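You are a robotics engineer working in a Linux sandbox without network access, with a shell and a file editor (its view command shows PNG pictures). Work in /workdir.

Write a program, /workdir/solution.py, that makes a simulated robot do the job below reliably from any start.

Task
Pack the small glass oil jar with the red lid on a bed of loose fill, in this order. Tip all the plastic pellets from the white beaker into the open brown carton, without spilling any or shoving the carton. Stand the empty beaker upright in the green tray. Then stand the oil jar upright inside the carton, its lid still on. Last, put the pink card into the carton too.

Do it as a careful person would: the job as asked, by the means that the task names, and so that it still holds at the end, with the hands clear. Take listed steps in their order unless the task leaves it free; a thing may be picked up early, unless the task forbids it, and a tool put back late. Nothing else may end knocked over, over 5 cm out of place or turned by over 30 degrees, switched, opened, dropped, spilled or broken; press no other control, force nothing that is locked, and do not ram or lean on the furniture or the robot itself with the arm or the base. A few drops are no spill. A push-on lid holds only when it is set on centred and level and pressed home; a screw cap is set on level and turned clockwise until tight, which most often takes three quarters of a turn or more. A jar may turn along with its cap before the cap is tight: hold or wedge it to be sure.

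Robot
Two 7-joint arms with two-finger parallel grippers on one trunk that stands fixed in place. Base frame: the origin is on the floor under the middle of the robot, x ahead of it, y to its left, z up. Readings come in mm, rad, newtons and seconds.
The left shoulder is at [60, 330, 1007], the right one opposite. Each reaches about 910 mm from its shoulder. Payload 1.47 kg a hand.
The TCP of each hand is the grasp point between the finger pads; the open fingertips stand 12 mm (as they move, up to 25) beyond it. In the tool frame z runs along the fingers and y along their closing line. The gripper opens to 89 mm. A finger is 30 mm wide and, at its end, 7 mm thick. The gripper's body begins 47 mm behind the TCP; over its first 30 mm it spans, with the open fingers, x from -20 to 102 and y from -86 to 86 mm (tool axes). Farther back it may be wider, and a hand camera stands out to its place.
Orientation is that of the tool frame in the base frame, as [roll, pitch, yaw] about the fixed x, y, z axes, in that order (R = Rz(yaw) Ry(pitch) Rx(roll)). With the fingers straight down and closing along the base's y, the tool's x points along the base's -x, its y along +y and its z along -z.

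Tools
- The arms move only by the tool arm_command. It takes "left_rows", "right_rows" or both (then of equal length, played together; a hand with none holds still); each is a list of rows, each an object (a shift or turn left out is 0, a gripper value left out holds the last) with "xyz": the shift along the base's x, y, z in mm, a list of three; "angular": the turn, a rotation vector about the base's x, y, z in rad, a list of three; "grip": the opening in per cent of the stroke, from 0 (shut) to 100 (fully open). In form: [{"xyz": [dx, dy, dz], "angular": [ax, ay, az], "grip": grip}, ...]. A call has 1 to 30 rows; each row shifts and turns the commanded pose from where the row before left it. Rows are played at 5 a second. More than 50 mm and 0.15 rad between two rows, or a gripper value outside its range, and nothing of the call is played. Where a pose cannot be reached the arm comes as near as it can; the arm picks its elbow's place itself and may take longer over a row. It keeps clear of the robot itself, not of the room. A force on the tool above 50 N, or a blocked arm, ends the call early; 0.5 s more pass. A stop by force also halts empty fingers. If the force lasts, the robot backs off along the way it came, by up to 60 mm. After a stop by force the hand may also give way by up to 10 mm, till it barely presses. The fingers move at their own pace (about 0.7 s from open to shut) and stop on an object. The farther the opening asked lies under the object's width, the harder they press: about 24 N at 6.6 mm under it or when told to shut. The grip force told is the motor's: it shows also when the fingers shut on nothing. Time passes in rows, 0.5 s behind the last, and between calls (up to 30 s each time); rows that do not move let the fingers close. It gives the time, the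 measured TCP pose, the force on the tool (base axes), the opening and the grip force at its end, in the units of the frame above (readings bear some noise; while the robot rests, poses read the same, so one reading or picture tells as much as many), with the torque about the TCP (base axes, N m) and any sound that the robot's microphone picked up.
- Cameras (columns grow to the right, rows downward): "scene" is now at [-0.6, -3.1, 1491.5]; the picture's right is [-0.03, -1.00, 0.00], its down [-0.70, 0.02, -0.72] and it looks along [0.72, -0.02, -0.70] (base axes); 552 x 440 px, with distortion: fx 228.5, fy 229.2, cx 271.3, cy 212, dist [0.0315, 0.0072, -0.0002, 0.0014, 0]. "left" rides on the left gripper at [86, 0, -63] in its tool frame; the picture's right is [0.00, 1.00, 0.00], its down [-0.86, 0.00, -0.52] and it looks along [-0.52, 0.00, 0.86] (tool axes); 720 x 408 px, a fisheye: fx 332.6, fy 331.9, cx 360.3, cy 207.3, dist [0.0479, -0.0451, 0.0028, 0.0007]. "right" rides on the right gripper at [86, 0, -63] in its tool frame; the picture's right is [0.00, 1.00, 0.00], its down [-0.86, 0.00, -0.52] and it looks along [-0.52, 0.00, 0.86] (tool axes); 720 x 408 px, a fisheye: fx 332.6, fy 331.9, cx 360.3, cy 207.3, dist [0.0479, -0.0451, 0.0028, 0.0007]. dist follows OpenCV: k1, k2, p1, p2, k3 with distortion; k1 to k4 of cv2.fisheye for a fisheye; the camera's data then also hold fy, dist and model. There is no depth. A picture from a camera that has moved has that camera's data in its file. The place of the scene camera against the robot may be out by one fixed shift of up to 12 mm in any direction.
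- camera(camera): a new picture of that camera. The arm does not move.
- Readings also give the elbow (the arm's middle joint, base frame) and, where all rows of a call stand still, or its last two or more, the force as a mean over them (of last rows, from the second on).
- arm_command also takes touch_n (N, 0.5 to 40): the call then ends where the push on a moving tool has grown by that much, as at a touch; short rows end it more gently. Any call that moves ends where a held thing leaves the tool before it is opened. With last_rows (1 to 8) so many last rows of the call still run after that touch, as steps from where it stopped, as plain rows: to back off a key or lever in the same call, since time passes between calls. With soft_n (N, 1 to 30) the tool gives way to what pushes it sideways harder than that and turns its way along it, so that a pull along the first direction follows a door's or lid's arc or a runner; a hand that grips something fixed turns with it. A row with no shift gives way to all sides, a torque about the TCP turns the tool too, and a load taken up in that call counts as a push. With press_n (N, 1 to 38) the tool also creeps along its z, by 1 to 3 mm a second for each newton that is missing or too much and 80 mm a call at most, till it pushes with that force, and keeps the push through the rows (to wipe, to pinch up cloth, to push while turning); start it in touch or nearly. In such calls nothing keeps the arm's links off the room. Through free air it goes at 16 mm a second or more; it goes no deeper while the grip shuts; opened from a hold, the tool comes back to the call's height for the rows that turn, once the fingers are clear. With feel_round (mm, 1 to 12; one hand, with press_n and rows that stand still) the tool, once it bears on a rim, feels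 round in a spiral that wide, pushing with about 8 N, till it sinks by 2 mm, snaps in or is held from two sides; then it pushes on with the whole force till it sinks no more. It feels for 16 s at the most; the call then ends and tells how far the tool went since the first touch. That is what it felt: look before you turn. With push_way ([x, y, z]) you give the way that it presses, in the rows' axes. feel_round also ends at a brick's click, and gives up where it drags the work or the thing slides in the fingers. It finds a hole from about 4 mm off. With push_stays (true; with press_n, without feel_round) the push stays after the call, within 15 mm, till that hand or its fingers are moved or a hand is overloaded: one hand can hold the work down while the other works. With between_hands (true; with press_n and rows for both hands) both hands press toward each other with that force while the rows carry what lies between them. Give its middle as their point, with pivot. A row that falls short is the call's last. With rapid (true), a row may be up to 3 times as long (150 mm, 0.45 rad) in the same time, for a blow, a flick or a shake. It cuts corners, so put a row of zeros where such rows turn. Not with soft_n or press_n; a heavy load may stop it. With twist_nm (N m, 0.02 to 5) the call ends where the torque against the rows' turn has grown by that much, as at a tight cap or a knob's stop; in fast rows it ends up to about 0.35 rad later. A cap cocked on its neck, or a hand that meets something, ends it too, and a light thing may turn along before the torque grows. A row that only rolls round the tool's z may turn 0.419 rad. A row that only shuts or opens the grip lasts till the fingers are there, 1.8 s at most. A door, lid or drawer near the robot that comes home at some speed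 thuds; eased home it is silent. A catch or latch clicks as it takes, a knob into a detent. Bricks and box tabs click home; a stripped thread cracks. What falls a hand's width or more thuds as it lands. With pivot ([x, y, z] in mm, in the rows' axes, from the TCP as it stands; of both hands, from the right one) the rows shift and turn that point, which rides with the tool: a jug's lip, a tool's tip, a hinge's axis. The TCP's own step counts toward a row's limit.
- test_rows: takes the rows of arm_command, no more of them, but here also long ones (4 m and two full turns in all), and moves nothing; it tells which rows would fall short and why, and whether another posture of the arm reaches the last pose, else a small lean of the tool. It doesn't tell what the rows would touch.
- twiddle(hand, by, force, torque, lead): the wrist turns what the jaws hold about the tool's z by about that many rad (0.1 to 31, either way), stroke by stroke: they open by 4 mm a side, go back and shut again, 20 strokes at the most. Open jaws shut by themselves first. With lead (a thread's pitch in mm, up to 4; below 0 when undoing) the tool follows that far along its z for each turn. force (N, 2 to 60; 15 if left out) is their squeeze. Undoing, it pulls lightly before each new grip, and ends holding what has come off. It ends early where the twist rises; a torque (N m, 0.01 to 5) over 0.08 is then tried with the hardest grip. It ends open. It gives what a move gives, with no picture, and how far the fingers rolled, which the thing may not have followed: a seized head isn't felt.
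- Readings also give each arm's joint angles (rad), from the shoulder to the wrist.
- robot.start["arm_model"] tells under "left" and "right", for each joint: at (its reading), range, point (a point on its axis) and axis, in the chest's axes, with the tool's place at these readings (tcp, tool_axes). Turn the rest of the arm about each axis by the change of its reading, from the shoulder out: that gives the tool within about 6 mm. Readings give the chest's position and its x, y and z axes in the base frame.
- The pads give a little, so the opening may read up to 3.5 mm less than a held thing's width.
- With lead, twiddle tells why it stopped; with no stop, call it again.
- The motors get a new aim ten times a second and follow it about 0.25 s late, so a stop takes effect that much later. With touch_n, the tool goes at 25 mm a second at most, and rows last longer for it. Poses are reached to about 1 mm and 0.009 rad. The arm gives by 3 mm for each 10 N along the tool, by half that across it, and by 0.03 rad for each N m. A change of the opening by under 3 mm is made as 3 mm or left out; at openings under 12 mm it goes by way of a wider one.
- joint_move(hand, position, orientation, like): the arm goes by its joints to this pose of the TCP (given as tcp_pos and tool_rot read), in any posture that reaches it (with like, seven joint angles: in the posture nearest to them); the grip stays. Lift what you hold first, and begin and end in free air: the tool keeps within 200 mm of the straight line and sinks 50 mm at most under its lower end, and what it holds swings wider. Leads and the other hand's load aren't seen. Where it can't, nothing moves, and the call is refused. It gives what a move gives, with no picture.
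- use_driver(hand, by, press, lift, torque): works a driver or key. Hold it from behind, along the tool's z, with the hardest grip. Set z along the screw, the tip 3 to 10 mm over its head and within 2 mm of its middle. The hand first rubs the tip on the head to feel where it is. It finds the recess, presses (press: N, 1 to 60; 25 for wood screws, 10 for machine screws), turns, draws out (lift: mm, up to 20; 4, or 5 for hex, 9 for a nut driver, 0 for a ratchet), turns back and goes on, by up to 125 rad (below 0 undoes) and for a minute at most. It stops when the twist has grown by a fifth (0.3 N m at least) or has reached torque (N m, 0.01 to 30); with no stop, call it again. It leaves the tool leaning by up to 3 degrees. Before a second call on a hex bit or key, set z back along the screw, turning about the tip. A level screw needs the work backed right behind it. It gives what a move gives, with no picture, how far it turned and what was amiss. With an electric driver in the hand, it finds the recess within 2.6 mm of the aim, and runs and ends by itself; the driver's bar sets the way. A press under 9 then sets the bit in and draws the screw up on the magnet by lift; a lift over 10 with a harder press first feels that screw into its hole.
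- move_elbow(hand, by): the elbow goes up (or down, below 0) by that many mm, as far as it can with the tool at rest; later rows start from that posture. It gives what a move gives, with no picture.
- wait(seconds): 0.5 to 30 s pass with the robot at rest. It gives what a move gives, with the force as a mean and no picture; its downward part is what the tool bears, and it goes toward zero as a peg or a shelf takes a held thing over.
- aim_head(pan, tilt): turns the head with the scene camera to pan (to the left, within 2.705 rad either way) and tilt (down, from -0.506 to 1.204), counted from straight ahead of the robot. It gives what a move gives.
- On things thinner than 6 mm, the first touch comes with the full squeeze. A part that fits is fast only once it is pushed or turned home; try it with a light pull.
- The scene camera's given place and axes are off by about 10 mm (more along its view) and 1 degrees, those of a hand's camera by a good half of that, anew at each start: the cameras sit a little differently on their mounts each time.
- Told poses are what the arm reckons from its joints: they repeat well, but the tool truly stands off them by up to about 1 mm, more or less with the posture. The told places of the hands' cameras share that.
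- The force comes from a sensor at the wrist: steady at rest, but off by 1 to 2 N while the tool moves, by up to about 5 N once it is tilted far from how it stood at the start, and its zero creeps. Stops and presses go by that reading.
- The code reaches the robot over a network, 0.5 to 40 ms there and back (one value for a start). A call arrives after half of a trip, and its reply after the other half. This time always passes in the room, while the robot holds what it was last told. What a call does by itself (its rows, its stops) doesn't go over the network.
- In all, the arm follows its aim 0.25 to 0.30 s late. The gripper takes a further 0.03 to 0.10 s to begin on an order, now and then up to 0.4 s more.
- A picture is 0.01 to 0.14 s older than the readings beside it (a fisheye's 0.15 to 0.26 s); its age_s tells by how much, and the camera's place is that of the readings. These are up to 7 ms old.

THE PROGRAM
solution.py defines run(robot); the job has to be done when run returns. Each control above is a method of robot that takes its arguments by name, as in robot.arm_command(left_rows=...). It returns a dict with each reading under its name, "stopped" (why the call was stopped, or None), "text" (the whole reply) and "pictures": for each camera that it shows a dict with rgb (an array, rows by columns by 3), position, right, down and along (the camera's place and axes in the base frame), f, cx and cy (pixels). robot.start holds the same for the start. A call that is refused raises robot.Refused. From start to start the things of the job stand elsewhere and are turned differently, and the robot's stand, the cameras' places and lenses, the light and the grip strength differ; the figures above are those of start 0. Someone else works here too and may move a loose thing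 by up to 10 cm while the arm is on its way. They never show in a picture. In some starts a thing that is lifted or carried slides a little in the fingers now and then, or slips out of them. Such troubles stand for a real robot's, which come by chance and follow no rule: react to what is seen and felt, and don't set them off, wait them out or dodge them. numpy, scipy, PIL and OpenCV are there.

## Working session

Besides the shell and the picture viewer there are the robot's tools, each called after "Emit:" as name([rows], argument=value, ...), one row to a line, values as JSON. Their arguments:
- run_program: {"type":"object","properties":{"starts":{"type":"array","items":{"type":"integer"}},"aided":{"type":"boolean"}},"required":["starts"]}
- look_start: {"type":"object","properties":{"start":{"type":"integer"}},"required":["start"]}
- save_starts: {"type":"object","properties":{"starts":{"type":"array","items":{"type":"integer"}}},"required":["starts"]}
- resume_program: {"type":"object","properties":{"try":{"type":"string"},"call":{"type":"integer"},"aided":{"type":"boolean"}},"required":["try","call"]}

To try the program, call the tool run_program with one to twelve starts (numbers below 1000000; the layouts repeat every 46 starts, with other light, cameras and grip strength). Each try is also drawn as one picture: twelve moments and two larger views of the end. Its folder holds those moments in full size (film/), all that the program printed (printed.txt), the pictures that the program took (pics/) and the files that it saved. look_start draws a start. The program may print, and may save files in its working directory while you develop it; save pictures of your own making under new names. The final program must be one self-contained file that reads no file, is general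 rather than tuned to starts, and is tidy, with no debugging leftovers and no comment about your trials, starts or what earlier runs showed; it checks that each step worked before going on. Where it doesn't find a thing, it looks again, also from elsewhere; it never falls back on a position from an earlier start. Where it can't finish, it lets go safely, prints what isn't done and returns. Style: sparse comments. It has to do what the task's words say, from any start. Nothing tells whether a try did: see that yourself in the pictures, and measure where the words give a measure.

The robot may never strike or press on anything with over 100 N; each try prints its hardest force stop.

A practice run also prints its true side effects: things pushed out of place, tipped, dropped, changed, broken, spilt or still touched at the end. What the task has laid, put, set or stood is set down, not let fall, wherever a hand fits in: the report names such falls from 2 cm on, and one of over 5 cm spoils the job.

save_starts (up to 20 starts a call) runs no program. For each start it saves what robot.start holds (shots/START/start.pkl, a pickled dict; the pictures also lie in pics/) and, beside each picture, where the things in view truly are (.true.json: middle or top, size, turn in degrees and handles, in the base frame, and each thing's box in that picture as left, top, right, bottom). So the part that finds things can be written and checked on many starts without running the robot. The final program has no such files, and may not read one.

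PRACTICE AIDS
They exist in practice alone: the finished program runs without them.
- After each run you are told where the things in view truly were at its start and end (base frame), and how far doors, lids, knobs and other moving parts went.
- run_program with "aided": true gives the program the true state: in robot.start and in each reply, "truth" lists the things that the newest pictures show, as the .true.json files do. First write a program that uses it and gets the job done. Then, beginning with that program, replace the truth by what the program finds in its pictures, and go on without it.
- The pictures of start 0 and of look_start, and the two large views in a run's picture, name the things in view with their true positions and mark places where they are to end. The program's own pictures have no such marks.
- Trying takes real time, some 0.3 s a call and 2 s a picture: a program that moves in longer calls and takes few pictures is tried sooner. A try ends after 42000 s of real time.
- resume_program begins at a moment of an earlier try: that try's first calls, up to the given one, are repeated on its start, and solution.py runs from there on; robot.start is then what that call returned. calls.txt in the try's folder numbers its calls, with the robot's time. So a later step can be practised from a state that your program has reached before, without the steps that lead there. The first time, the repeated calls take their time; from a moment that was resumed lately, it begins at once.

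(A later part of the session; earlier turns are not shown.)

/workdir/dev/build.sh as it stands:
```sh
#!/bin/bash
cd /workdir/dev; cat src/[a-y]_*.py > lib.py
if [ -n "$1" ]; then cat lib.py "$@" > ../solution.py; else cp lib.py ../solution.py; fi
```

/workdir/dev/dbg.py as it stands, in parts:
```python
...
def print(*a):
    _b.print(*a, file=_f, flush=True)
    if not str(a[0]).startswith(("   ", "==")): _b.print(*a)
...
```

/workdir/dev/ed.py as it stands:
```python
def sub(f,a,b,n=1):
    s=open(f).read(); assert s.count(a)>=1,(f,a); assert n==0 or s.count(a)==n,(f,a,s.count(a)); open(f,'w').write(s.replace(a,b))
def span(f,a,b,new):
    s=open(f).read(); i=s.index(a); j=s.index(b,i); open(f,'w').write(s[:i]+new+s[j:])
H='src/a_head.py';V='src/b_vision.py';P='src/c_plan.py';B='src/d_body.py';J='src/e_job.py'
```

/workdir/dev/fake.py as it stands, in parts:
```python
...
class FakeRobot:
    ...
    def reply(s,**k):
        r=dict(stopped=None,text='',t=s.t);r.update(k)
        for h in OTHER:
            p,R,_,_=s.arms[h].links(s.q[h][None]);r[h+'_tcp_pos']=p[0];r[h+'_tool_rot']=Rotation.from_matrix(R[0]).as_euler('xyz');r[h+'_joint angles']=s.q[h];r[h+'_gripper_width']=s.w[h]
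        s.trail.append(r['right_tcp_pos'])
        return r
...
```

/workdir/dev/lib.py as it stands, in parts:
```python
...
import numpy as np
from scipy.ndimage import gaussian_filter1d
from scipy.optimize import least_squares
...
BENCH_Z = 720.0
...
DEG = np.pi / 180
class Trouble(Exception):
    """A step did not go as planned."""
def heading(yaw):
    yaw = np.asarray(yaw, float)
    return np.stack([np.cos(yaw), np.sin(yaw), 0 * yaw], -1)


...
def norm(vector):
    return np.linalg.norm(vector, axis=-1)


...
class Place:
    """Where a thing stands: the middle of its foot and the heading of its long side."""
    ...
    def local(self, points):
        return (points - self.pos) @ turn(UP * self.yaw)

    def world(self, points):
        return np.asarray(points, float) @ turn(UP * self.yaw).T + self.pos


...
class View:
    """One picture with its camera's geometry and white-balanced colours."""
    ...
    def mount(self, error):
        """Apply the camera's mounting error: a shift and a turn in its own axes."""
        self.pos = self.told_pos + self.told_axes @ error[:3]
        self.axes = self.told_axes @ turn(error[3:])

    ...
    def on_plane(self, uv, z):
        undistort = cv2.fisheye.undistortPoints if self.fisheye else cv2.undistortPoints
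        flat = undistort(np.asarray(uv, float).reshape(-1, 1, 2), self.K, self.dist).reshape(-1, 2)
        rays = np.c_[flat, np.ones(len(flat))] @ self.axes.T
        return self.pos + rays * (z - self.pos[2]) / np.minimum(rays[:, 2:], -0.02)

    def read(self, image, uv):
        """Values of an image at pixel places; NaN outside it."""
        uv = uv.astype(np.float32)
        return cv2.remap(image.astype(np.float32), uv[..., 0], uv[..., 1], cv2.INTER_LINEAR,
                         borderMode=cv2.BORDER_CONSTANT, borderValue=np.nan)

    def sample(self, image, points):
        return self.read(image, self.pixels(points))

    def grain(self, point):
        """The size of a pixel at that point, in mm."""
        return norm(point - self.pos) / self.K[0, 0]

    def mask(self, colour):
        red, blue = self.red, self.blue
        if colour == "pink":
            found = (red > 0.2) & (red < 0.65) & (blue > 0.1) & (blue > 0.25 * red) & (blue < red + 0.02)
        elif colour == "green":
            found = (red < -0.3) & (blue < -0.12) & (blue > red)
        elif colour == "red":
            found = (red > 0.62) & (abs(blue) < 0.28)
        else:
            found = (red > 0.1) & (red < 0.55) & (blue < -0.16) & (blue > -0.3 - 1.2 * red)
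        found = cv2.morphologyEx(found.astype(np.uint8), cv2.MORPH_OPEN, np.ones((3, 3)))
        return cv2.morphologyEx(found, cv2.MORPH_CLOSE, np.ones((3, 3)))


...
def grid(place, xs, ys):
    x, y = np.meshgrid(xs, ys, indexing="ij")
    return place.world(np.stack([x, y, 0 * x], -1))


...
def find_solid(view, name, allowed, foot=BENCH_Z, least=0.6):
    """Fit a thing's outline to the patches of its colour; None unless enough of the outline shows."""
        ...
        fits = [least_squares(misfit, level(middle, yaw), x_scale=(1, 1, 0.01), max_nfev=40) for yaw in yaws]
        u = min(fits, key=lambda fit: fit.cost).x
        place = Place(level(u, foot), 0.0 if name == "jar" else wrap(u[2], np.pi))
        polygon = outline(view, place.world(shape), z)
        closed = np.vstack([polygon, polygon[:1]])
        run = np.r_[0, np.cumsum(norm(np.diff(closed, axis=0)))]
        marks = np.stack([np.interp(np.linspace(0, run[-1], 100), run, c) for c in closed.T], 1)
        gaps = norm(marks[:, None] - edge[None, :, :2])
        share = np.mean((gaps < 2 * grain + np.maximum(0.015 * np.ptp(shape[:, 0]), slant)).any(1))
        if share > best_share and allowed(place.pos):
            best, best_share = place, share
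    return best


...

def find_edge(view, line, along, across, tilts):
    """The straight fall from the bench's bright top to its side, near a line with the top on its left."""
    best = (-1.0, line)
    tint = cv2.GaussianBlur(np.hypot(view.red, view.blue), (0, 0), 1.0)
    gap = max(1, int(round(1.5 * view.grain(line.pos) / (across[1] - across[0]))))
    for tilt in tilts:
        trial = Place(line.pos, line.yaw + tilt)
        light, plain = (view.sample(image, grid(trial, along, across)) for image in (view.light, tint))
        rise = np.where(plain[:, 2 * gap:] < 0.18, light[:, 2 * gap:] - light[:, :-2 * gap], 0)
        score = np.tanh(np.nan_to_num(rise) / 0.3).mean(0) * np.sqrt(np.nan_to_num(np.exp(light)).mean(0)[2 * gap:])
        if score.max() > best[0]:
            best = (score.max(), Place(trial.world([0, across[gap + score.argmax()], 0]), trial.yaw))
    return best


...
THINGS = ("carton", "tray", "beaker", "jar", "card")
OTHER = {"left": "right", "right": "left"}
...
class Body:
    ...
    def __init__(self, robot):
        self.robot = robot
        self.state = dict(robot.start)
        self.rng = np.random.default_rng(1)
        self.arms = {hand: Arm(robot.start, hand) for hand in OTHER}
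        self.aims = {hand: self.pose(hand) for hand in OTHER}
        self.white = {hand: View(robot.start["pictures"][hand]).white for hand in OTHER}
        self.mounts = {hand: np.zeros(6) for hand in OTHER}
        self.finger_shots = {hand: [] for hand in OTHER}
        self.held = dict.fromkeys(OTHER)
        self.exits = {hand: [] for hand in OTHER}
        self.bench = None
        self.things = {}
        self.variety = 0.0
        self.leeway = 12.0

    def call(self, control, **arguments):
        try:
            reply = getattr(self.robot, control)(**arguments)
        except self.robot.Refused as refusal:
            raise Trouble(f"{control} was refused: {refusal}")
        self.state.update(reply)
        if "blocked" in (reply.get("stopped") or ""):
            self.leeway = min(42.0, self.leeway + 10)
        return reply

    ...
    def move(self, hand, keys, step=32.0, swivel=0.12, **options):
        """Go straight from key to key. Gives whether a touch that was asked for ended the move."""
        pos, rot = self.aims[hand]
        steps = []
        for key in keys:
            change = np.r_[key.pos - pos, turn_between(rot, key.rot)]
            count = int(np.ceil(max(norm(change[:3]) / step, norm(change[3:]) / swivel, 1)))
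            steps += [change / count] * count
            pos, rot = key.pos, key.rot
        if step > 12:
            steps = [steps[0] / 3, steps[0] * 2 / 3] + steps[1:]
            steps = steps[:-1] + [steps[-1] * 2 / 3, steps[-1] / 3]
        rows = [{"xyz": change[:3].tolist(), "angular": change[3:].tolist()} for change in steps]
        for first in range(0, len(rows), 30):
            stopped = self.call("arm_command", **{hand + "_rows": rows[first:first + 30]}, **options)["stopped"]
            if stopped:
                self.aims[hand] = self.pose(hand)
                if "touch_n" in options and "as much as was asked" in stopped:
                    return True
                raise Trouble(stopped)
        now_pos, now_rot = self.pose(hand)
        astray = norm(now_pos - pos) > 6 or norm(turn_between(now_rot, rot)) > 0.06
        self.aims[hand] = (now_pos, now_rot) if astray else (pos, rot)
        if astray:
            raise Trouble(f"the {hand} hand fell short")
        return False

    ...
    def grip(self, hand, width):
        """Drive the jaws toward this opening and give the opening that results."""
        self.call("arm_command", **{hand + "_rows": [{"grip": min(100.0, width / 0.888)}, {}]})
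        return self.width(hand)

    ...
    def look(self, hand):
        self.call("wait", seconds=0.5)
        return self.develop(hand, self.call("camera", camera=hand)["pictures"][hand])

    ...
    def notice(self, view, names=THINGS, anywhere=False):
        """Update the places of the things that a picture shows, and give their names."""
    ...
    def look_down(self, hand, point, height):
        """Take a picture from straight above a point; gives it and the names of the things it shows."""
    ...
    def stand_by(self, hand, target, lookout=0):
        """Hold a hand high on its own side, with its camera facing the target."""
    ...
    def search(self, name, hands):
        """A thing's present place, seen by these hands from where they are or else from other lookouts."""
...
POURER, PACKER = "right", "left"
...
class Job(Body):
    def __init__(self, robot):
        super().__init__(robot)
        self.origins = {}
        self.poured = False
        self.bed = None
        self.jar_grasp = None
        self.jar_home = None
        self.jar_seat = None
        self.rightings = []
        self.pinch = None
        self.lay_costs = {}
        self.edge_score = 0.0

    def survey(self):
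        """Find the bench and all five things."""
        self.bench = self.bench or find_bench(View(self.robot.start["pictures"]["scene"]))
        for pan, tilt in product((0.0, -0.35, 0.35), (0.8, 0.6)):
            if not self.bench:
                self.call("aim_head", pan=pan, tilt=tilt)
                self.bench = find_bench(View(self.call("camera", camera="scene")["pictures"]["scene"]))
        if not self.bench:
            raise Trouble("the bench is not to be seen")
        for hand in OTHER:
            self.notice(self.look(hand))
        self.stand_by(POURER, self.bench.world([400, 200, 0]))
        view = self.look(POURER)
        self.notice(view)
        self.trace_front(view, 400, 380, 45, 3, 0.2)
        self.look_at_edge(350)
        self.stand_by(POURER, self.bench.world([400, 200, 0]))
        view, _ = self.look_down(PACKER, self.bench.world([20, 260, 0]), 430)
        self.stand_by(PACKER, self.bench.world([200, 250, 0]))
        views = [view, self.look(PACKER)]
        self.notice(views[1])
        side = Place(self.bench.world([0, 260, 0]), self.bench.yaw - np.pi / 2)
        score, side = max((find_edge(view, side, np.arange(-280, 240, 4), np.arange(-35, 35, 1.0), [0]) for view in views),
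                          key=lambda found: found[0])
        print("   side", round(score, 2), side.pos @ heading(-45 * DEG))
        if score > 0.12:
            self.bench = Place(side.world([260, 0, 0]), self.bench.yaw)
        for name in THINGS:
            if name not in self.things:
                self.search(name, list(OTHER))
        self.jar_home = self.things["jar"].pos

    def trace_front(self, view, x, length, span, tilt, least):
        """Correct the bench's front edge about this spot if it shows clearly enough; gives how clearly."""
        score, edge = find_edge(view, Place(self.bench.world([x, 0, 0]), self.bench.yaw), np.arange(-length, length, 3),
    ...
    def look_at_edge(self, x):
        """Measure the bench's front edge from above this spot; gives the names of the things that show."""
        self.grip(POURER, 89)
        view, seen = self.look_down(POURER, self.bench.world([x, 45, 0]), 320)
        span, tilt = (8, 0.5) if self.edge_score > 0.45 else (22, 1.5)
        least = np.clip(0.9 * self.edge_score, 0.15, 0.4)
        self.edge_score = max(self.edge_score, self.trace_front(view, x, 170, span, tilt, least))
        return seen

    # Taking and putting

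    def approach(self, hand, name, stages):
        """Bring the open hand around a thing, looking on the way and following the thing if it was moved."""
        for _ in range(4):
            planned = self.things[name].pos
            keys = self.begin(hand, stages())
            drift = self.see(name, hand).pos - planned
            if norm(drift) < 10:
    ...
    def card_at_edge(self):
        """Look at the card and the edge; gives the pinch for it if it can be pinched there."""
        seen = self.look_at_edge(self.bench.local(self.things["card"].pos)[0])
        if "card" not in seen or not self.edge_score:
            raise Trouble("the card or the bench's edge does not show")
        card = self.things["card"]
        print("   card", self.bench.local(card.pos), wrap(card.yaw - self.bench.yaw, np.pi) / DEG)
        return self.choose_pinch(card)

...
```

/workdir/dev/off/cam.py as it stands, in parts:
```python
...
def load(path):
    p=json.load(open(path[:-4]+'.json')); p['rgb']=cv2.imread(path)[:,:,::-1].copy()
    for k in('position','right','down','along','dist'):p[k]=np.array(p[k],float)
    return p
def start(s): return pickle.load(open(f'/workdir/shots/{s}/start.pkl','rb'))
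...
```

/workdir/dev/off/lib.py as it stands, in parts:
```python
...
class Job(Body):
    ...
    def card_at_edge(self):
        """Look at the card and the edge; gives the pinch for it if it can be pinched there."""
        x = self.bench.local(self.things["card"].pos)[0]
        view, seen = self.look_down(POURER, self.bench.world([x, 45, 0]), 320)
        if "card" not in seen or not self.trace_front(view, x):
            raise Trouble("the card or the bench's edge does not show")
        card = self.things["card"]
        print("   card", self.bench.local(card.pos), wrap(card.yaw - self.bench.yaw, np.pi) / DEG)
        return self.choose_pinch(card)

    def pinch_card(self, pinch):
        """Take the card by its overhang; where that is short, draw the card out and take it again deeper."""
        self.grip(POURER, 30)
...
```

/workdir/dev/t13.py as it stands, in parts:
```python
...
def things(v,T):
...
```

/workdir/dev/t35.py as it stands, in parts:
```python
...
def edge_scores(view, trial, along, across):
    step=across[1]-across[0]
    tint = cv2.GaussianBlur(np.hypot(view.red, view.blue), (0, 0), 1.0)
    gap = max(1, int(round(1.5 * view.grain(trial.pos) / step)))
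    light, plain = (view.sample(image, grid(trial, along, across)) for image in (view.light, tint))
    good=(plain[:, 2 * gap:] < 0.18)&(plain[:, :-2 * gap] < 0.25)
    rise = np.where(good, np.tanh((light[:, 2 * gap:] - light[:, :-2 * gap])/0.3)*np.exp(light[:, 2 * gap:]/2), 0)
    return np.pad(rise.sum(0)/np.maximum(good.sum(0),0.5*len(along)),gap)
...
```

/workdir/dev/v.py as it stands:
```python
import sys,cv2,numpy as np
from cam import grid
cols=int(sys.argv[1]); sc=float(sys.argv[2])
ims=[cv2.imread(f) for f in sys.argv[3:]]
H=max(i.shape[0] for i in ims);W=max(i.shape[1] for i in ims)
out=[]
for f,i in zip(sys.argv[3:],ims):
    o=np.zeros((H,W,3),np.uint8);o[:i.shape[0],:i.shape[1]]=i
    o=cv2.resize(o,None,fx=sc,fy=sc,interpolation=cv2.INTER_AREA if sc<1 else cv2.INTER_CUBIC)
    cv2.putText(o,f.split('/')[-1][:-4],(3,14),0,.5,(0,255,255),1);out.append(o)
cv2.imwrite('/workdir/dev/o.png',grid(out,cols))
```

```bash
cd /workdir/dev; cat > e2.py <<'EOF'
from ed import *
sub(H,"from scipy.ndimage import gaussian_filter1d","from scipy.ndimage import gaussian_filter1d, maximum_filter1d")
s=open(V).read(); i=s.index("def find_edge(")
open(V,'w').write(s[:i]+'''def edge_scores(view, lines, along, across):
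    """For each line and each offset from it, how clearly the picture steps from dark grey to light grey there."""
    tint = cv2.GaussianBlur(np.hypot(view.red, view.blue), (0, 0), 1.0)
    gap = max(1, round(1.5 * view.grain(lines[0].pos) / (across[1] - across[0])))
    scores = []
    for line in lines:
        light, colour = (view.sample(image, grid(line, along, across)) for image in (view.light, tint))
        inner, outer = light[:, 2 * gap:], light[:, :-2 * gap]
        grey = (colour[:, 2 * gap:] < 0.18) & (colour[:, :-2 * gap] < 0.25)
        rise = np.where(grey, np.tanh((inner - outer) / 0.3) * np.exp(inner / 2), 0)
        scores.append(np.pad(rise.sum(0) / np.maximum(grey.sum(0), len(along) / 2), gap))
    return np.maximum(0, 0.8 * maximum_filter1d(scores, 5, axis=1) + 0.2 * np.array(scores))


def find_edge(views, line, along, across, tilt=0.0):
    """The bench top's edge that these views agree on, near a line with the top on its left; None if none shows."""
    lines = [Place(line.pos, line.yaw + angle * DEG) for angle in np.arange(-tilt, tilt + 0.1, 0.25)]
    scores = np.mean([np.sqrt(edge_scores(view, lines, along, across)) for view in views], 0) ** 2
    i, j = np.unravel_index(scores.argmax(), scores.shape)
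    print("   edge", round(scores[i, j], 2), lines[i].yaw / DEG, lines[i].world([0, across[j], 0]) @ heading(lines[i].yaw + np.pi / 2).round(0) / 2 ** 0.5)
    return Place(lines[i].world([0, across[j], 0]), lines[i].yaw) if scores[i, j] > 0.15 else None


def find_bench(view):
    """Roughly the bench's near corner; its x runs along the front edge and its y along the pillar's side."""
    ahead, across = Place(np.array([500.0, -150.0, BENCH_Z]), -45 * DEG), np.arange(-200, 200, 2)
    front = find_edge([view], ahead, np.arange(-250, 450, 6), across, 15)
    side = front and find_edge([view], Place(front.world([-320, 0, 0]), front.yaw - np.pi / 2), np.arange(-300, -10, 4), across)
    return side and Place(side.pos, front.yaw)

''')
span(J,'''        for hand in OTHER:
            self.notice(self.look(hand))
        self.stand_by(POURER, self.bench.world([400, 200, 0]))''','''    # Taking and putting''','''        for hand in OTHER:
            self.notice(self.look(hand))
        front = Place(self.bench.world([400, 0, 0]), self.bench.yaw)
        front = self.trace_edge(POURER, front, 320, [400, 200, 0], 4)
        self.bench = Place(front.world([-400, 0, 0]), front.yaw)
        side = Place(self.bench.world([0, 260, 0]), front.yaw - np.pi / 2)
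        side = self.trace_edge(PACKER, side, 430, [200, 250, 0], 0)
        self.bench, self.leeway = Place(side.world([260, 0, 0]), front.yaw), 12.0
        for name in THINGS:
            if name not in self.things:
                self.search(name, list(OTHER))
        self.jar_home = self.things["jar"].pos

    def trace_edge(self, hand, line, height, target, tilt):
        """Measure an edge of the bench from above and from this hand's lookout."""
        above, _ = self.look_down(hand, line.world([0, 50, 0]), height)
        self.stand_by(hand, self.bench.world(target))
        aslant = self.look(hand)
        self.notice(aslant)
        edge = find_edge([above, aslant], line, np.arange(-290, 270, 4), np.arange(-90, 90, 1.0), tilt)
        if not edge:
            raise Trouble("the bench's edge does not show")
        return edge

''')
span(J,'''        seen = self.look_at_edge(''','''        card = self.things["card"]
        print("   card"''','''        x = self.bench.local(self.things["card"].pos)[0]
        self.grip(POURER, 89)
        view, seen = self.look_down(POURER, self.bench.world([x, 45, 0]), 320)
        line = Place(self.bench.world([x, 0, 0]), self.bench.yaw)
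        edge = find_edge([view], line, np.arange(-170, 170, 3), np.arange(-10, 10, 0.5), 0.5)
        if edge:
            self.bench = Place(edge.world([-x, 0, 0]), edge.yaw)
        if "card" not in seen:
            raise Trouble("the card does not show")
''')
sub(J,"        self.edge_score = 0.0\n","")
sub(B,"self.leeway = 12.0","self.leeway = 60.0")
sub(B,'''        if "blocked" in (reply.get("stopped") or ""):
            self.leeway = min(42.0, self.leeway + 10)
''','''        if any(word in (reply.get("stopped") or "") for word in ("blocked", "limit")):
            self.leeway += 10
''')
sub(B,'''        if astray:
            raise''','''        if astray:
            self.leeway += 10 * (norm(self.state[hand + "_force"]) > 10)
            raise''')
EOF
python e2.py; ./build.sh dbg.py; cat > t36.py <<'EOF'
import pickle,glob,numpy as np,cam,os,sys,time
import lib
from lib import *
lib.print=lambda *a: S.append(a[1])
T=pickle.load(open('bench_truth.pkl','rb')); T[15]=(113,285);T[12]=(164,235)
T={k:(round((u-112)/50)*50+112,round((v-235)/50)*50+235) for k,(u,v) in T.items()}
for s in range(52):
    S=[];k=s%46;t=time.time()
    b=find_bench(View(cam.start(s)['pictures']['scene']))
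    print(s,np.round(S,2),b and k in T and np.round([b.world([0,260,0])@heading(-45*DEG)-T[k][0],b.world([400,0,0])@heading(45*DEG)-T[k][1],b.yaw/DEG+45],1),round(time.time()-t,1))
EOF
python t36.py; grep -v plan ../runs/036_start45/dbg.txt | sed -n '/step pack_card/,$p' | cut -c1-170
```

```text
0 [0.79 0.66] False 0.3
1 [0.86 0.57] [-21.1   2.9  -1. ] 0.3
2 [0.86 0.55] [-20.4  -7.5   0. ] 0.3
3 [0.86 0.68] [-10.4   2.5   0. ] 0.3
4 [0.9  0.67] [ -3.6 -19.5   0.2] 0.3
5 [0.65 0.53] [-11.4 -19.3   0.2] 0.3
6 [0.82 0.52] [-29.4  -0.8   1.5] 0.3
7 [0.7  0.35] [-48.4 -19.5  -0.5] 0.3
8 [0.87 0.6 ] [ 13.7 -10.1  -0.5] 0.3
9 [0.84 0.4 ] [ -7.9 -24.7   0.5] 0.3
10 [0.75 0.55] [ 8.2 15.5  1.5] 0.3
11 [0.83 0.52] [ -6.4 -22.2  -1. ] 0.3
12 [0.73 0.43] [-25.6  -4.9   1.8] 0.4
13 [0.9  0.31] [-51.5  -5.5  -0.2] 0.3
14 [0.49 0.46] [-18.5  -6.    1. ] 0.3
15 [0.67 0.38] [-55.3   0.7   1.8] 0.4
16 [0.68 0.35] [9.2 8.5 1. ] 0.4
17 [0.74 0.59] [-15.5  14.3  -0.2] 0.4
18 [0.79 0.61] [-24.9  -5.7   0.5] 0.3
19 [0.89 0.42] [-19.4  -5.4   0.2] 0.3
20 [0.79 0.48] [-29.6  -2.9   1.2] 0.4
21 [0.91 0.42] [-31.4 -12.5   0.8] 0.3
22 [0.73 0.46] [-25.3 -11.8  -0.8] 0.2
23 [0.8  0.52] [-10.4  -1.5   0. ] 0.2
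24 [0.84 0.54] [0.5 4.  1.5] 0.2
25 [0.76 0.51] [-23.5   0.6   0.2] 0.3
26 [0.82 0.62] [-22.8   9.1   1. ] 0.3
27 [0.9  0.64] [10.5  6.8  0.2] 0.3
28 [0.86 0.6 ] [-19.6  -2.7   1.2] 0.3
29 [0.82 0.61] [2.2 7.8 1.2] 0.3
30 [0.78 0.55] [-16.5   0.8   0.5] 0.3
31 [0.86 0.42] [-19.8  17.    0.8] 0.3
32 [0.76 0.64] [-7.3  6.7  0.2] 0.3
33 [0.53 0.67] [-38.4 -15.2   1. ] 0.2
34 [0.88 0.51] [-13.4 -23.7  -0.2] 0.3
35 [0.53 0.54] [-26.9   0.1   2.5] 0.3
36 [0.83 0.58] [-18.4 -15.5   0. ] 0.3
37 [0.61 0.43] [-32.2  -8.9  -1.2] 0.2
38 [0.69 0.48] [ 1.6 -7.5  0. ] 0.3
39 [0.75 0.57] [-11.6  19.9  -1. ] 0.2
40 [0.82 0.61] [20.5 11.   0.2] 0.3
41 [0.65 0.54] [-24.1  33.7   5.5] 0.3
42 [0.83 0.44] [-9.3  8.7  0.2] 0.3
43 [0.88 0.51] [-13.1  13.7   1.5] 0.3
44 [0.83 0.59] [-18.2  16.8   0.5] 0.3
45 [0.73 0.41] [-2.2  7.3  1.5] 0.3
46 [0.76 0.54] False 0.3
47 [0.81 0.67] [-14.4  -9.5   0. ] 0.3
48 [0.79 0.5 ] [-4.1  3.4  0.5] 0.3
49 [0.8 0.6] [-9.7 -0.7  1. ] 0.3
50 [0.83 0.62] [-1.1 12.5  0.5] 0.3
51 [0.57 0.52] [-32.7  -2.2   2.5] 0.3
   step pack_card at call 104
   look 107 t=177 from [ 322. -371. 1207.] carton [-0.4 -2.6] tray [1.6 6.5] beaker [-0.2 -1.4] jar [-0.4 -2.6] card [ 0.5 -3.8]
   grip 108 right 88.8 0.1 [0.5, -0.7, 0.2] [365.3, -292.1, 1171.9]
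   look 111 t=183 from [ 606. -143. 1030.] card [-2.5  0.5]
   edge 0.6 -44.99999999999999 283.67534451788435
   card [366.1 245.9   0. ] 9.126490978667915
   grip 112 right 0.0 21.6 [-1.0, 0.2, -0.1] [588.0, -124.4, 937.1]
   look 117 t=202 from [674. -68. 774.]
pack_card: the card is not where it was
   look 122 t=208 from [673. -68. 913.] jar [-4.3 22. ] card [-1.1  2.5]
   grip 123 right 88.8 0.0 [0.5, -0.8, -0.2] [741.1, -4.0, 888.5]
   look 126 t=214 from [ 601. -137. 1031.] card [-1.1  2.5]
   edge 0.62 -44.99999999999999 284.67534451788435
   card [365.1 248.1   0. ] 8.576312892935254
   grip 127 right 0.0 18.3 [-0.7, 0.8, 0.1] [591.6, -102.5, 941.4]
   look 132 t=233 from [675. -65. 774.]
pack_card: the card is not where it was
   look 137 t=240 from [675. -66. 912.] jar [-4.1 22.2] card [-0.5  3.6]
   grip 138 right 88.8 0.1 [0.6, -0.8, 0.0] [742.6, -1.5, 888.2]
   look 141 t=246 from [ 602. -137. 1031.] tray [-1.6  3.6]
   edge 0.66 -44.99999999999999 284.67534451788435
pack_card: the card or the bench's edge does not show
   look 145 t=250 from [ 602. -137. 1031.] tray [-1.7  3.7]
   look 147 t=251 from [ 322.  384. 1218.] carton [-0.4 -2.6] tray [-1.7  3.7] jar [-0.5 -1.9] tilt1
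   look 150 t=256 from [ 436. -214. 1224.] card [-0.5  3.6]
   grip 153 right 88.8 0.0 [0.7, -0.6, 0.0] [393.5, -313.9, 1170.8]
   look 156 t=265 from [ 602. -139. 1030.] card [-0.5  3.6]
   edge 0.6 -44.99999999999999 283.6753445178843
   card [365.5 249.5   0. ] 8.303257743489283
   grip 157 right 0.0 21.9 [-0.7, 0.2, -0.4] [584.2, -120.6, 936.8]
   look 162 t=285 from [678. -65. 774.]
pack_card: the card is not where it was
   look 167 t=291 from [677. -65. 912.] jar [-4.3 21.3] tilt1 card [-0.7  3.4]
   grip 168 right 88.8 0.1 [0.6, -1.4, 0.0] [744.5, -0.5, 887.5]
   look 171 t=297 from [ 602. -138. 1030.] tray [-1.8  3.9]
   edge 0.65 -44.99999999999999 284.67534451788435
pack_card: the card or the bench's edge does not show
   look 175 t=301 from [ 602. -138. 1030.] tray [-1.8  4. ]
   look 177 t=302 from [ 321.  384. 1219.] carton [-0.4 -2.6] tray [-1.8  4. ] jar [-0.9 -1.4] tilt1
   look 180 t=307 from [ 376. -272. 1309.] card [-0.7  3.4]
   grip 182 right 88.8 0.1 [0.6, -1.0, 0.3] [394.4, -312.5, 1170.4]
   look 187 t=316 from [ 602. -137. 1031.] card [-0.7  3.4]
   edge 0.67 -44.99999999999999 284.67534451788435
   card [365.5 249.7   0. ] 8.281807413105915
   grip 188 right 0.0 20.8 [-0.6, 0.3, 0.2] [592.6, -102.3, 940.8]
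   MOVED 190 arm_command card [-78. -35.   0.] to [673. -33. 721.] tilt 0 yaw 143.0
   MOVED 191 arm_command card [-6. -3.  0.] to [667. -36. 721.] tilt 0 yaw 143.0
   look 193 t=335 from [690. -77. 772.]
pack_card: the card is not where it was
   look 198 t=341 from [689. -78. 912.] jar [-5.6 20.3] tilt1
   look 200 t=342 from [ 321.  384. 1219.] carton [-0.4 -2.6] tray [-1.8  4. ] jar [-0.8 -1.7] tilt1
   look 203 t=347 from [ 436. -214. 1224.] card [-1.7  3.1]
   grip 205 right 88.4 0.0 [0.7, -0.7, 0.4] [363.1, -343.8, 1211.5]
   look 210 t=359 from [ 580. -111. 1032.] tray [-2.6  2.4] beaker [-0.2 -1.4] card [-2.7  2.2]
   edge 0.73 -44.74999999999999 285.1753397582447
   card [333.  160.6   0. ] 7.32610449794379
   grip 211 right 0.0 22.1 [-0.4, 0.6, 0.4] [587.6, -76.5, 941.0]
   look 216 t=372 from [ 672. -101.  811.] card [0.2 3.2]
   stop 217 arm_command stopped in row 10 (right hand): TOUCH [([0.7, -0.3, 0.6], [0.03, 0.11, 0.0], [675.2, -22.9, 746.5])]
   MOVED 219 arm_command card [ -44. -121.    0.] to [ 623. -157.  721.] tilt 0 yaw 144.0
   MOVED 220 arm_command card [ -5. -17.   0.] to [ 618. -174.  721.] tilt 0 yaw 143.0
   grip 223 right 88.8 0.1 [0.3, -0.5, 0.5] [618.7, -175.2, 894.5]
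   look 226 t=392 from [ 629. -159. 1031.] tray [-2.   3.1] beaker [-1.8  1.8] card [-3.1  1. ]
   edge 0.27 -45.24999999999999 283.97038245415666
   card [396.7  26.3   0. ] 8.2592808973519
   grip 227 right 0.0 21.8 [-0.9, 0.7, 0.6] [623.6, -134.4, 937.3]
   look 232 t=406 from [ 716. -177.  811.] card [-1.7 -0.3]
   stop 233 arm_command stopped in row 9 (right hand): TOUCH [([0.5, -0.6, 1.1], [0.06, 0.1, 0.0], [639.1, -174.8, 746.8])]
   MOVED 235 arm_command card [ -7. -12.   0.] to [ 611. -187.  721.] tilt 0 yaw 144.0
   grip 238 right 88.8 0.1 [0.1, -0.6, 0.6] [630.4, -189.0, 894.8]
   look 242 t=421 from [ 634. -167. 1031.] card [0.4 0.2]
   edge 0.3 -44.99999999999999 285.47036817523775
   card [403.2  13.3   0. ] 8.650830352695674
   pinch (np.float64(76.0), np.float64(127.0), -90, 0) 11 [39.5 -0.  78.7] 3.613257366499169
   grip 243 right 29.6 0.1 [1.1, -1.2, 0.7] [641.6, -201.6, 941.1]
   look 250 t=432 from [ 503. -270.  855.] card [2.8 0.2]
   MOVED 253 arm_command card [0. 0. 2.] to [ 610. -188.  723.] tilt 3 yaw 144.0
   grip 253 right 2.3 23.0 [0.0, -3.9, 0.8] [611.4, -252.9, 721.9]
   MOVED 254 arm_command card [-6. -9.  0.] to [ 604. -197.  723.] tilt 3 yaw 144.0
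   MOVED 255 arm_command card [ 0.  0. -2.] to [ 604. -197.  721.] tilt 0 yaw 144.0
   grip 255 right 14.0 0.0 [0.9, -2.7, 0.7] [604.6, -262.1, 721.8]
   grip 257 right 2.3 23.6 [0.1, -3.3, 0.7] [611.1, -252.6, 722.2]
   INHAND 258 card [38.6 -0.1 40.9] tilt 0 tooltilt 0 90 w 2.3
   look 266 t=458 from [ 322.  384. 1218.] carton [-0.4 -2.6] jar [-0.5 -1.2] tilt1
   stop 268 arm_command stopped in row 25 (right hand): TOUCH [([0.4, -1.4, 0.7], [0.23, 0.08, 0.06], [582.2, 88.2, 798.3])]
   rise card 1.8
   INHAND 269 card [37.5 -5.9 42.4] tilt 58 tooltilt -67 23 w 22.0
   grip 269 right 22.0 0.0 [0.4, -1.3, 0.3] [582.2, 88.2, 798.3]
   MOVED 270 arm_command card [-14.  -6. -26.] to [558. 120. 731.] tilt 9 yaw 122.0
   grip 272 right 88.4 0.0 [0.8, -0.9, 0.8] [555.6, 64.8, 996.1]
   look 275 t=478 from [ 590.  135. 1101.] carton [ 0.8 -1.3] jar [1.  1.7] tilt1 card [ 0.9 -1.5] tilt9
   pink 1.0915971424784148
   step inspect at call 278
   look 280 t=485 from [ 322. -370. 1207.] carton [ 0.8 -1.3] tray [-2.   3.1] beaker [-1.8  1.8] jar [1.  1.7] tilt1
   look 282 t=486 from [ 322.  384. 1218.] carton [ 0.8 -1.3] tray [-2.   3.1] jar [1.  1.7] tilt1 card [ 0.9 -1.5] tilt9
Done.
```

```bash
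cd /workdir/dev; cat > pic.py <<'EOF'
import sys,glob,cam,numpy as np
def at(run,xyz,hand):
    fs=sorted(glob.glob(f'/workdir/runs/{run}/pics/*_{hand}.png'))
    import json
    return [f for f in fs if np.linalg.norm(np.array(json.load(open(f[:-4]+'.json'))['position'])-xyz)<14]
if __name__=='__main__':
    print(*at(sys.argv[1],np.array(list(map(float,sys.argv[3:6]))),sys.argv[2]))
EOF
A=$(python pic.py 036_start45 right 674 -68 774); B=$(python pic.py 036_start45 right 602 -137 1031); C=$(python pic.py 036_start45 right 689 -78 912); echo $A; echo $B; echo $C; set -- $A; a1=$1; set -- $B; python v.py 2 1 $a1 $1 $3 $(echo $C | cut -d' ' -f1)
```

```text
/workdir/runs/036_start45/pics/144_right.png /workdir/runs/036_start45/pics/161_right.png /workdir/runs/036_start45/pics/194_right.png
/workdir/runs/036_start45/pics/137_right.png /workdir/runs/036_start45/pics/154_right.png /workdir/runs/036_start45/pics/171_right.png /workdir/runs/036_start45/pics/175_right.png /workdir/runs/036_start45/pics/187_right.png /workdir/runs/036_start45/pics/204_right.png /workdir/runs/036_start45/pics/208_right.png /workdir/runs/036_start45/pics/221_right.png
/workdir/runs/036_start45/pics/233_right.png
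```

View /workdir/dev/o.png

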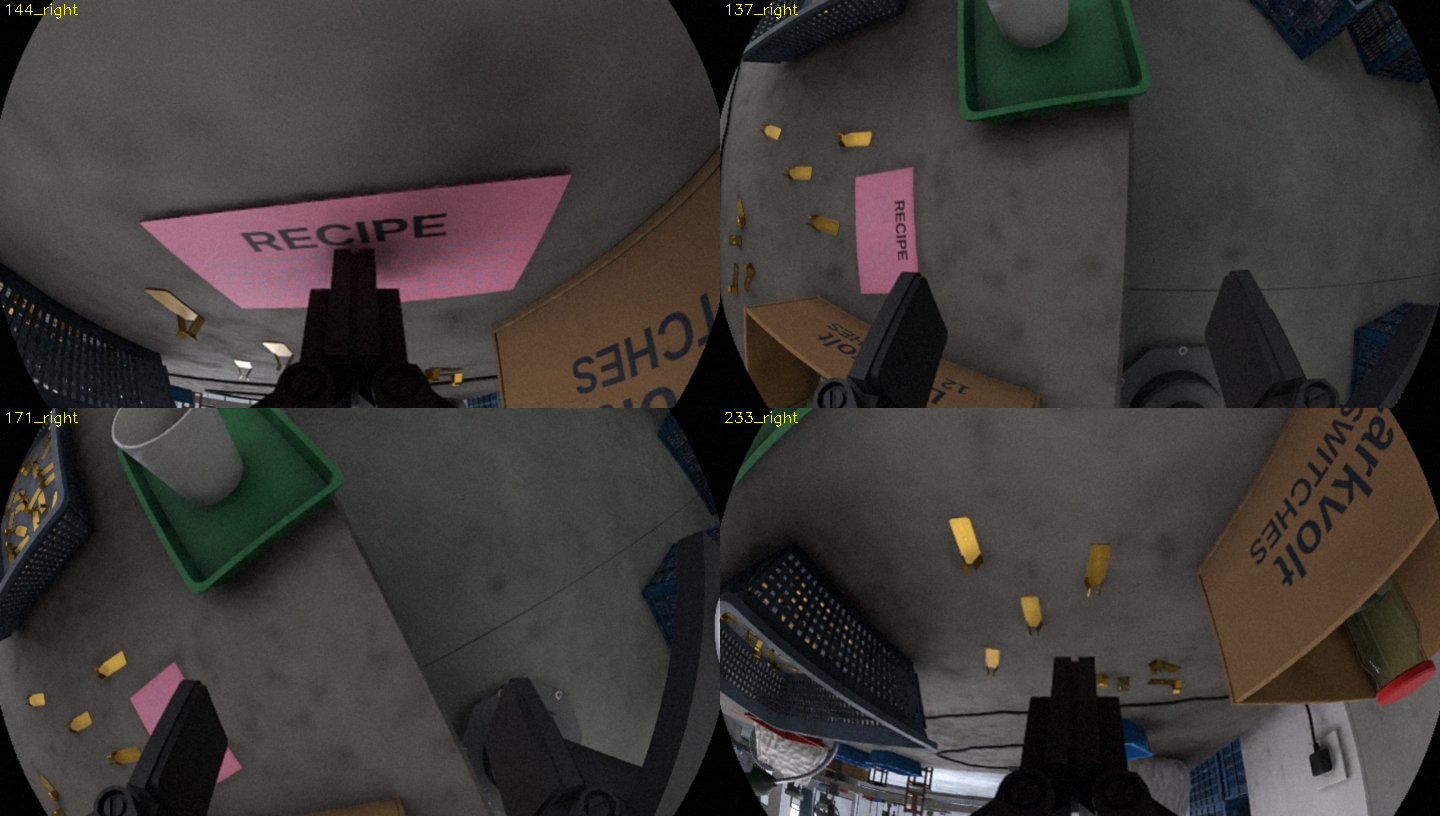

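```bash
cd /workdir/dev; cat > e3.py <<'EOF'
from ed import *
sub(V,"        share = np.mean((gaps < 2 * grain + np.maximum(0.015 * np.ptp(shape[:, 0]), slant)).any(1))",
"""        slack = np.ptp(shape[:, 0]) * max(0.015, 3 / (view.pos[2] - z))
        share = np.mean((gaps < 2 * grain + np.maximum(slack, slant)).any(1))""")
sub(J,'''        x = self.bench.local(self.things["card"].pos)[0]
''','''        x, y, _ = self.bench.local(self.things["card"].pos)
''')
sub(J,"self.bench.world([x, 45, 0]), 320)","self.bench.world([x, max(y, 45), 0]), 320)")
sub(J,"[400, 200, 0], 4)","[400, 200, 0], 8)")
EOF
cat > t37.py <<'EOF'
import pickle,cam
from lib import *
d='/workdir/runs/036_start45'
n,s=pickle.load(open(d+'/state_pack_card.pkl','rb'))
for f in ('144','161','194'):
    v=View(cam.load(f'{d}/pics/{f}_right.png'),s['white']['right']); v.mount(s['mounts']['right'])
    print(find_solid(v,'card',lambda p:True))
EOF
python t37.py; python e3.py; ./build.sh dbg.py; python t37.py
```

```text
Place(pos=array([2025.0009079 ,  691.31274157,  720.        ]), yaw=np.float64(1.2344262779121618), doubt=0.0)
Place(pos=array([1427.13920963,  541.66034566,  720.        ]), yaw=np.float64(-0.039568580733424064), doubt=0.0)
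None
Place(pos=array([2025.0009079 ,  691.31274157,  720.        ]), yaw=np.float64(1.2344262779121618), doubt=0.0)
Place(pos=array([1427.13920963,  541.66034566,  720.        ]), yaw=np.float64(-0.039568580733424064), doubt=0.0)
None
```

```bash
cd /workdir/dev; cat > t37.py <<'EOF'
import pickle,cam
from lib import *
d='/workdir/runs/036_start45'
n,s=pickle.load(open(d+'/state_pack_card.pkl','rb'))
print(s['mounts'])
for f in ('144','161','194'):
    v=View(cam.load(f'{d}/pics/{f}_right.png'),s['white']['right']); v.mount(s['mounts']['right'])
    m=v.mask('pink')
    c=max(cv2.findContours(m,cv2.RETR_EXTERNAL,cv2.CHAIN_APPROX_NONE)[0],key=len)
    e=v.on_plane(c[:,0],721.5)
    print(v.pos,cv2.minAreaRect(e[:,:2].astype(np.float32)),cv2.contourArea(e[:,:2].astype(np.float32))/127/76)
    print([find_solid(v,'card',lambda p:norm(p[:2]-(750,0))<160,least=l) for l in (0.6,0.4,0.2)])
cv2.imwrite('o.png',m*255)
EOF
python t37.py
```

```text
{'left': array([ 5.40558349e+00,  3.33927336e+00, -7.95745628e+00, -7.49811160e-03,
       -3.69127666e-03, -4.44531081e-03]), 'right': array([ 2.48084069e+00,  4.41666137e+00,  9.58839177e+00, -3.82611607e-03,
        2.09908669e-03,  7.74122165e-03])}
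[674.45024791 -68.04385891 774.21372881] ((809.8475341796875, 80.2746810913086), (276.7171325683594, 136.28575134277344), 51.4559440612793) 1.809975308915094
[None, None, None]
[675.39651945 -65.19676579 773.77441168] ((830.97265625, 105.9132080078125), (343.56219482421875, 136.46377563476562), 51.414371490478516) 1.9467415375115744
[None, None, None]
[677.71893847 -64.62865184 774.29757279] ((803.8567504882812, 71.01990509033203), (253.49412536621094, 136.74200439453125), 51.27490997314453) 1.7694689394549517
[None, None, None]
```

```bash
cd /workdir/dev; cat >> t37.py <<'EOF'
for lo,hi in ((-3,-1.5),(-1.5,-1),(-1,-.6),(-.6,-.3),(-.3,0),(0,.3),(.3,3)): print(lo,hi,((v.light>lo)&(v.light<hi)&(m>0)).sum())
import glob
for d in sorted(glob.glob('/workdir/runs/03[56]_*')):
    try: n,s=pickle.load(open(d+'/state_inspect.pkl','rb'))
    except: continue
    o=[]
    for f in sorted(glob.glob(d+'/pics/*_right.png'))[-5:]:
        v=View(cam.load(f),s['white']['right']); m=v.mask('pink')>0
        if m.sum()>300:o.append(np.percentile(v.light[m],[3,50]).round(1).tolist())
    print(d[-12:],np.round(o,1).tolist())
EOF
python t37.py | tail -28 | sed 's/\(\.[0-9]\)[0-9]*/\1/g'
```

```text
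[None, None, None]
[675.3 -65.1 773.7] ((830.9, 105.9), (343.5, 136.4), 51.4) 1.9
[None, None, None]
[677.7 -64.6 774.2] ((803.8, 71.0), (253.4, 136.7), 51.2) 1.7
[None, None, None]
-3 -1.5 5606
-1.5 -1 1761
-1 -0.6 1190
-0.6 -0.3 1414
-0.3 0 2451
0 0.3 9862
0.3 3 24237
/035_start34 [[-1.3, 0.6], [0.1, 0.6], [-0.2, 0.7], [0.0, 0.3]]
/035_start35 [[-1.3, 0.5], [0.2, 0.7], [0.1, 0.7], [-0.2, 0.3]]
/035_start36 [[-1.4, 0.5], [0.0, 0.6], [-0.1, 0.7], [-0.1, 0.3], [0.0, 0.2]]
/035_start37 [[0.3, 0.8], [-0.2, 0.7], [-0.3, 0.2]]
/035_start38 [[-1.4, 0.6], [0.3, 0.8], [0.2, 0.9], [-0.2, 0.4]]
/035_start40 [[-1.5, 0.5], [0.1, 0.6], [-0.1, 0.7], [0.0, 0.4]]
/035_start41 [[-0.2, 0.6], [0.1, 0.7], [-0.3, 0.7], [-0.1, 0.4]]
/035_start42 [[-1.4, 0.6], [0.1, 0.7], [0.1, 0.8], [-0.2, 0.3], [-0.3, 0.2]]
/035_start43 [[-1.6, 0.5], [0.2, 0.7], [0.1, 0.7], [-0.1, 0.4]]
/035_start44 [[-1.3, 0.5], [0.1, 0.6], [-0.2, 0.6], [-0.3, 0.2], [0.0, 0.3]]
/036_start13 [[-1.3, 0.5], [0.3, 0.8], [-0.0, 0.8], [-0.1, 0.3], [0.1, 0.3]]
/036_start27 [[-1.4, 0.6], [0.2, 0.7], [0.1, 0.7], [0.0, 0.4]]
/036_start39 [[-1.3, 0.6], [0.1, 0.7], [-0.0, 0.8], [-0.1, 0.3]]
s/036_start4 [[-1.7, 0.6], [0.3, 0.8], [0.2, 0.8], [-0.1, 0.3]]
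/036_start41 [[-0.7, 0.6], [0.1, 0.7], [-0.3, 0.7], [-0.1, 0.3]]
/036_start45 [[-0.5, 0.4], [0.2, 0.7], [-0.2, 0.7], [-0.1, 0.4], [0.2, 0.4]]
```

```bash
cd /workdir/dev; cat > e4.py <<'EOF'
from ed import *
sub(V,"""            found = (red > 0.2) & (red < 0.65) & (blue > 0.1) & (blue > 0.25 * red) & (blue < red + 0.02)
""","""            found = (red > 0.2) & (red < 0.65) & (blue > np.maximum(0.1, red / 4)) & (blue < red + 0.02)
            found &= self.light > -0.6
""")
EOF
python e4.py; ./build.sh dbg.py; python t37.py | head -7
```

```text
{'left': array([ 5.40558349e+00,  3.33927336e+00, -7.95745628e+00, -7.49811160e-03,
       -3.69127666e-03, -4.44531081e-03]), 'right': array([ 2.48084069e+00,  4.41666137e+00,  9.58839177e+00, -3.82611607e-03,
        2.09908669e-03,  7.74122165e-03])}
[674.45024791 -68.04385891 774.21372881] ((751.1881103515625, 6.541069030761719), (82.02582550048828, 133.19439697265625), 54.07992172241211) 0.9563822875339887
[Place(pos=array([748.81826092,   5.22309534, 720.        ]), yaw=np.float64(-0.6282803824080352), doubt=0.0), Place(pos=array([748.81826092,   5.22309534, 720.        ]), yaw=np.float64(-0.6282803824080352), doubt=0.0), Place(pos=array([748.81826092,   5.22309534, 720.        ]), yaw=np.float64(-0.6282803824080352), doubt=0.0)]
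[675.39651945 -65.19676579 773.77441168] ((751.3936157226562, 6.221458435058594), (81.96376037597656, 133.39645385742188), 54.05998611450195) 0.972707016725607
[Place(pos=array([748.96878984,   5.0193011 , 720.        ]), yaw=np.float64(-0.6284180977772671), doubt=0.0), Place(pos=array([748.96878984,   5.0193011 , 720.        ]), yaw=np.float64(-0.6284180977772671), doubt=0.0), Place(pos=array([748.96878984,   5.0193011 , 720.        ]), yaw=np.float64(-0.6284180977772671), doubt=0.0)]
```

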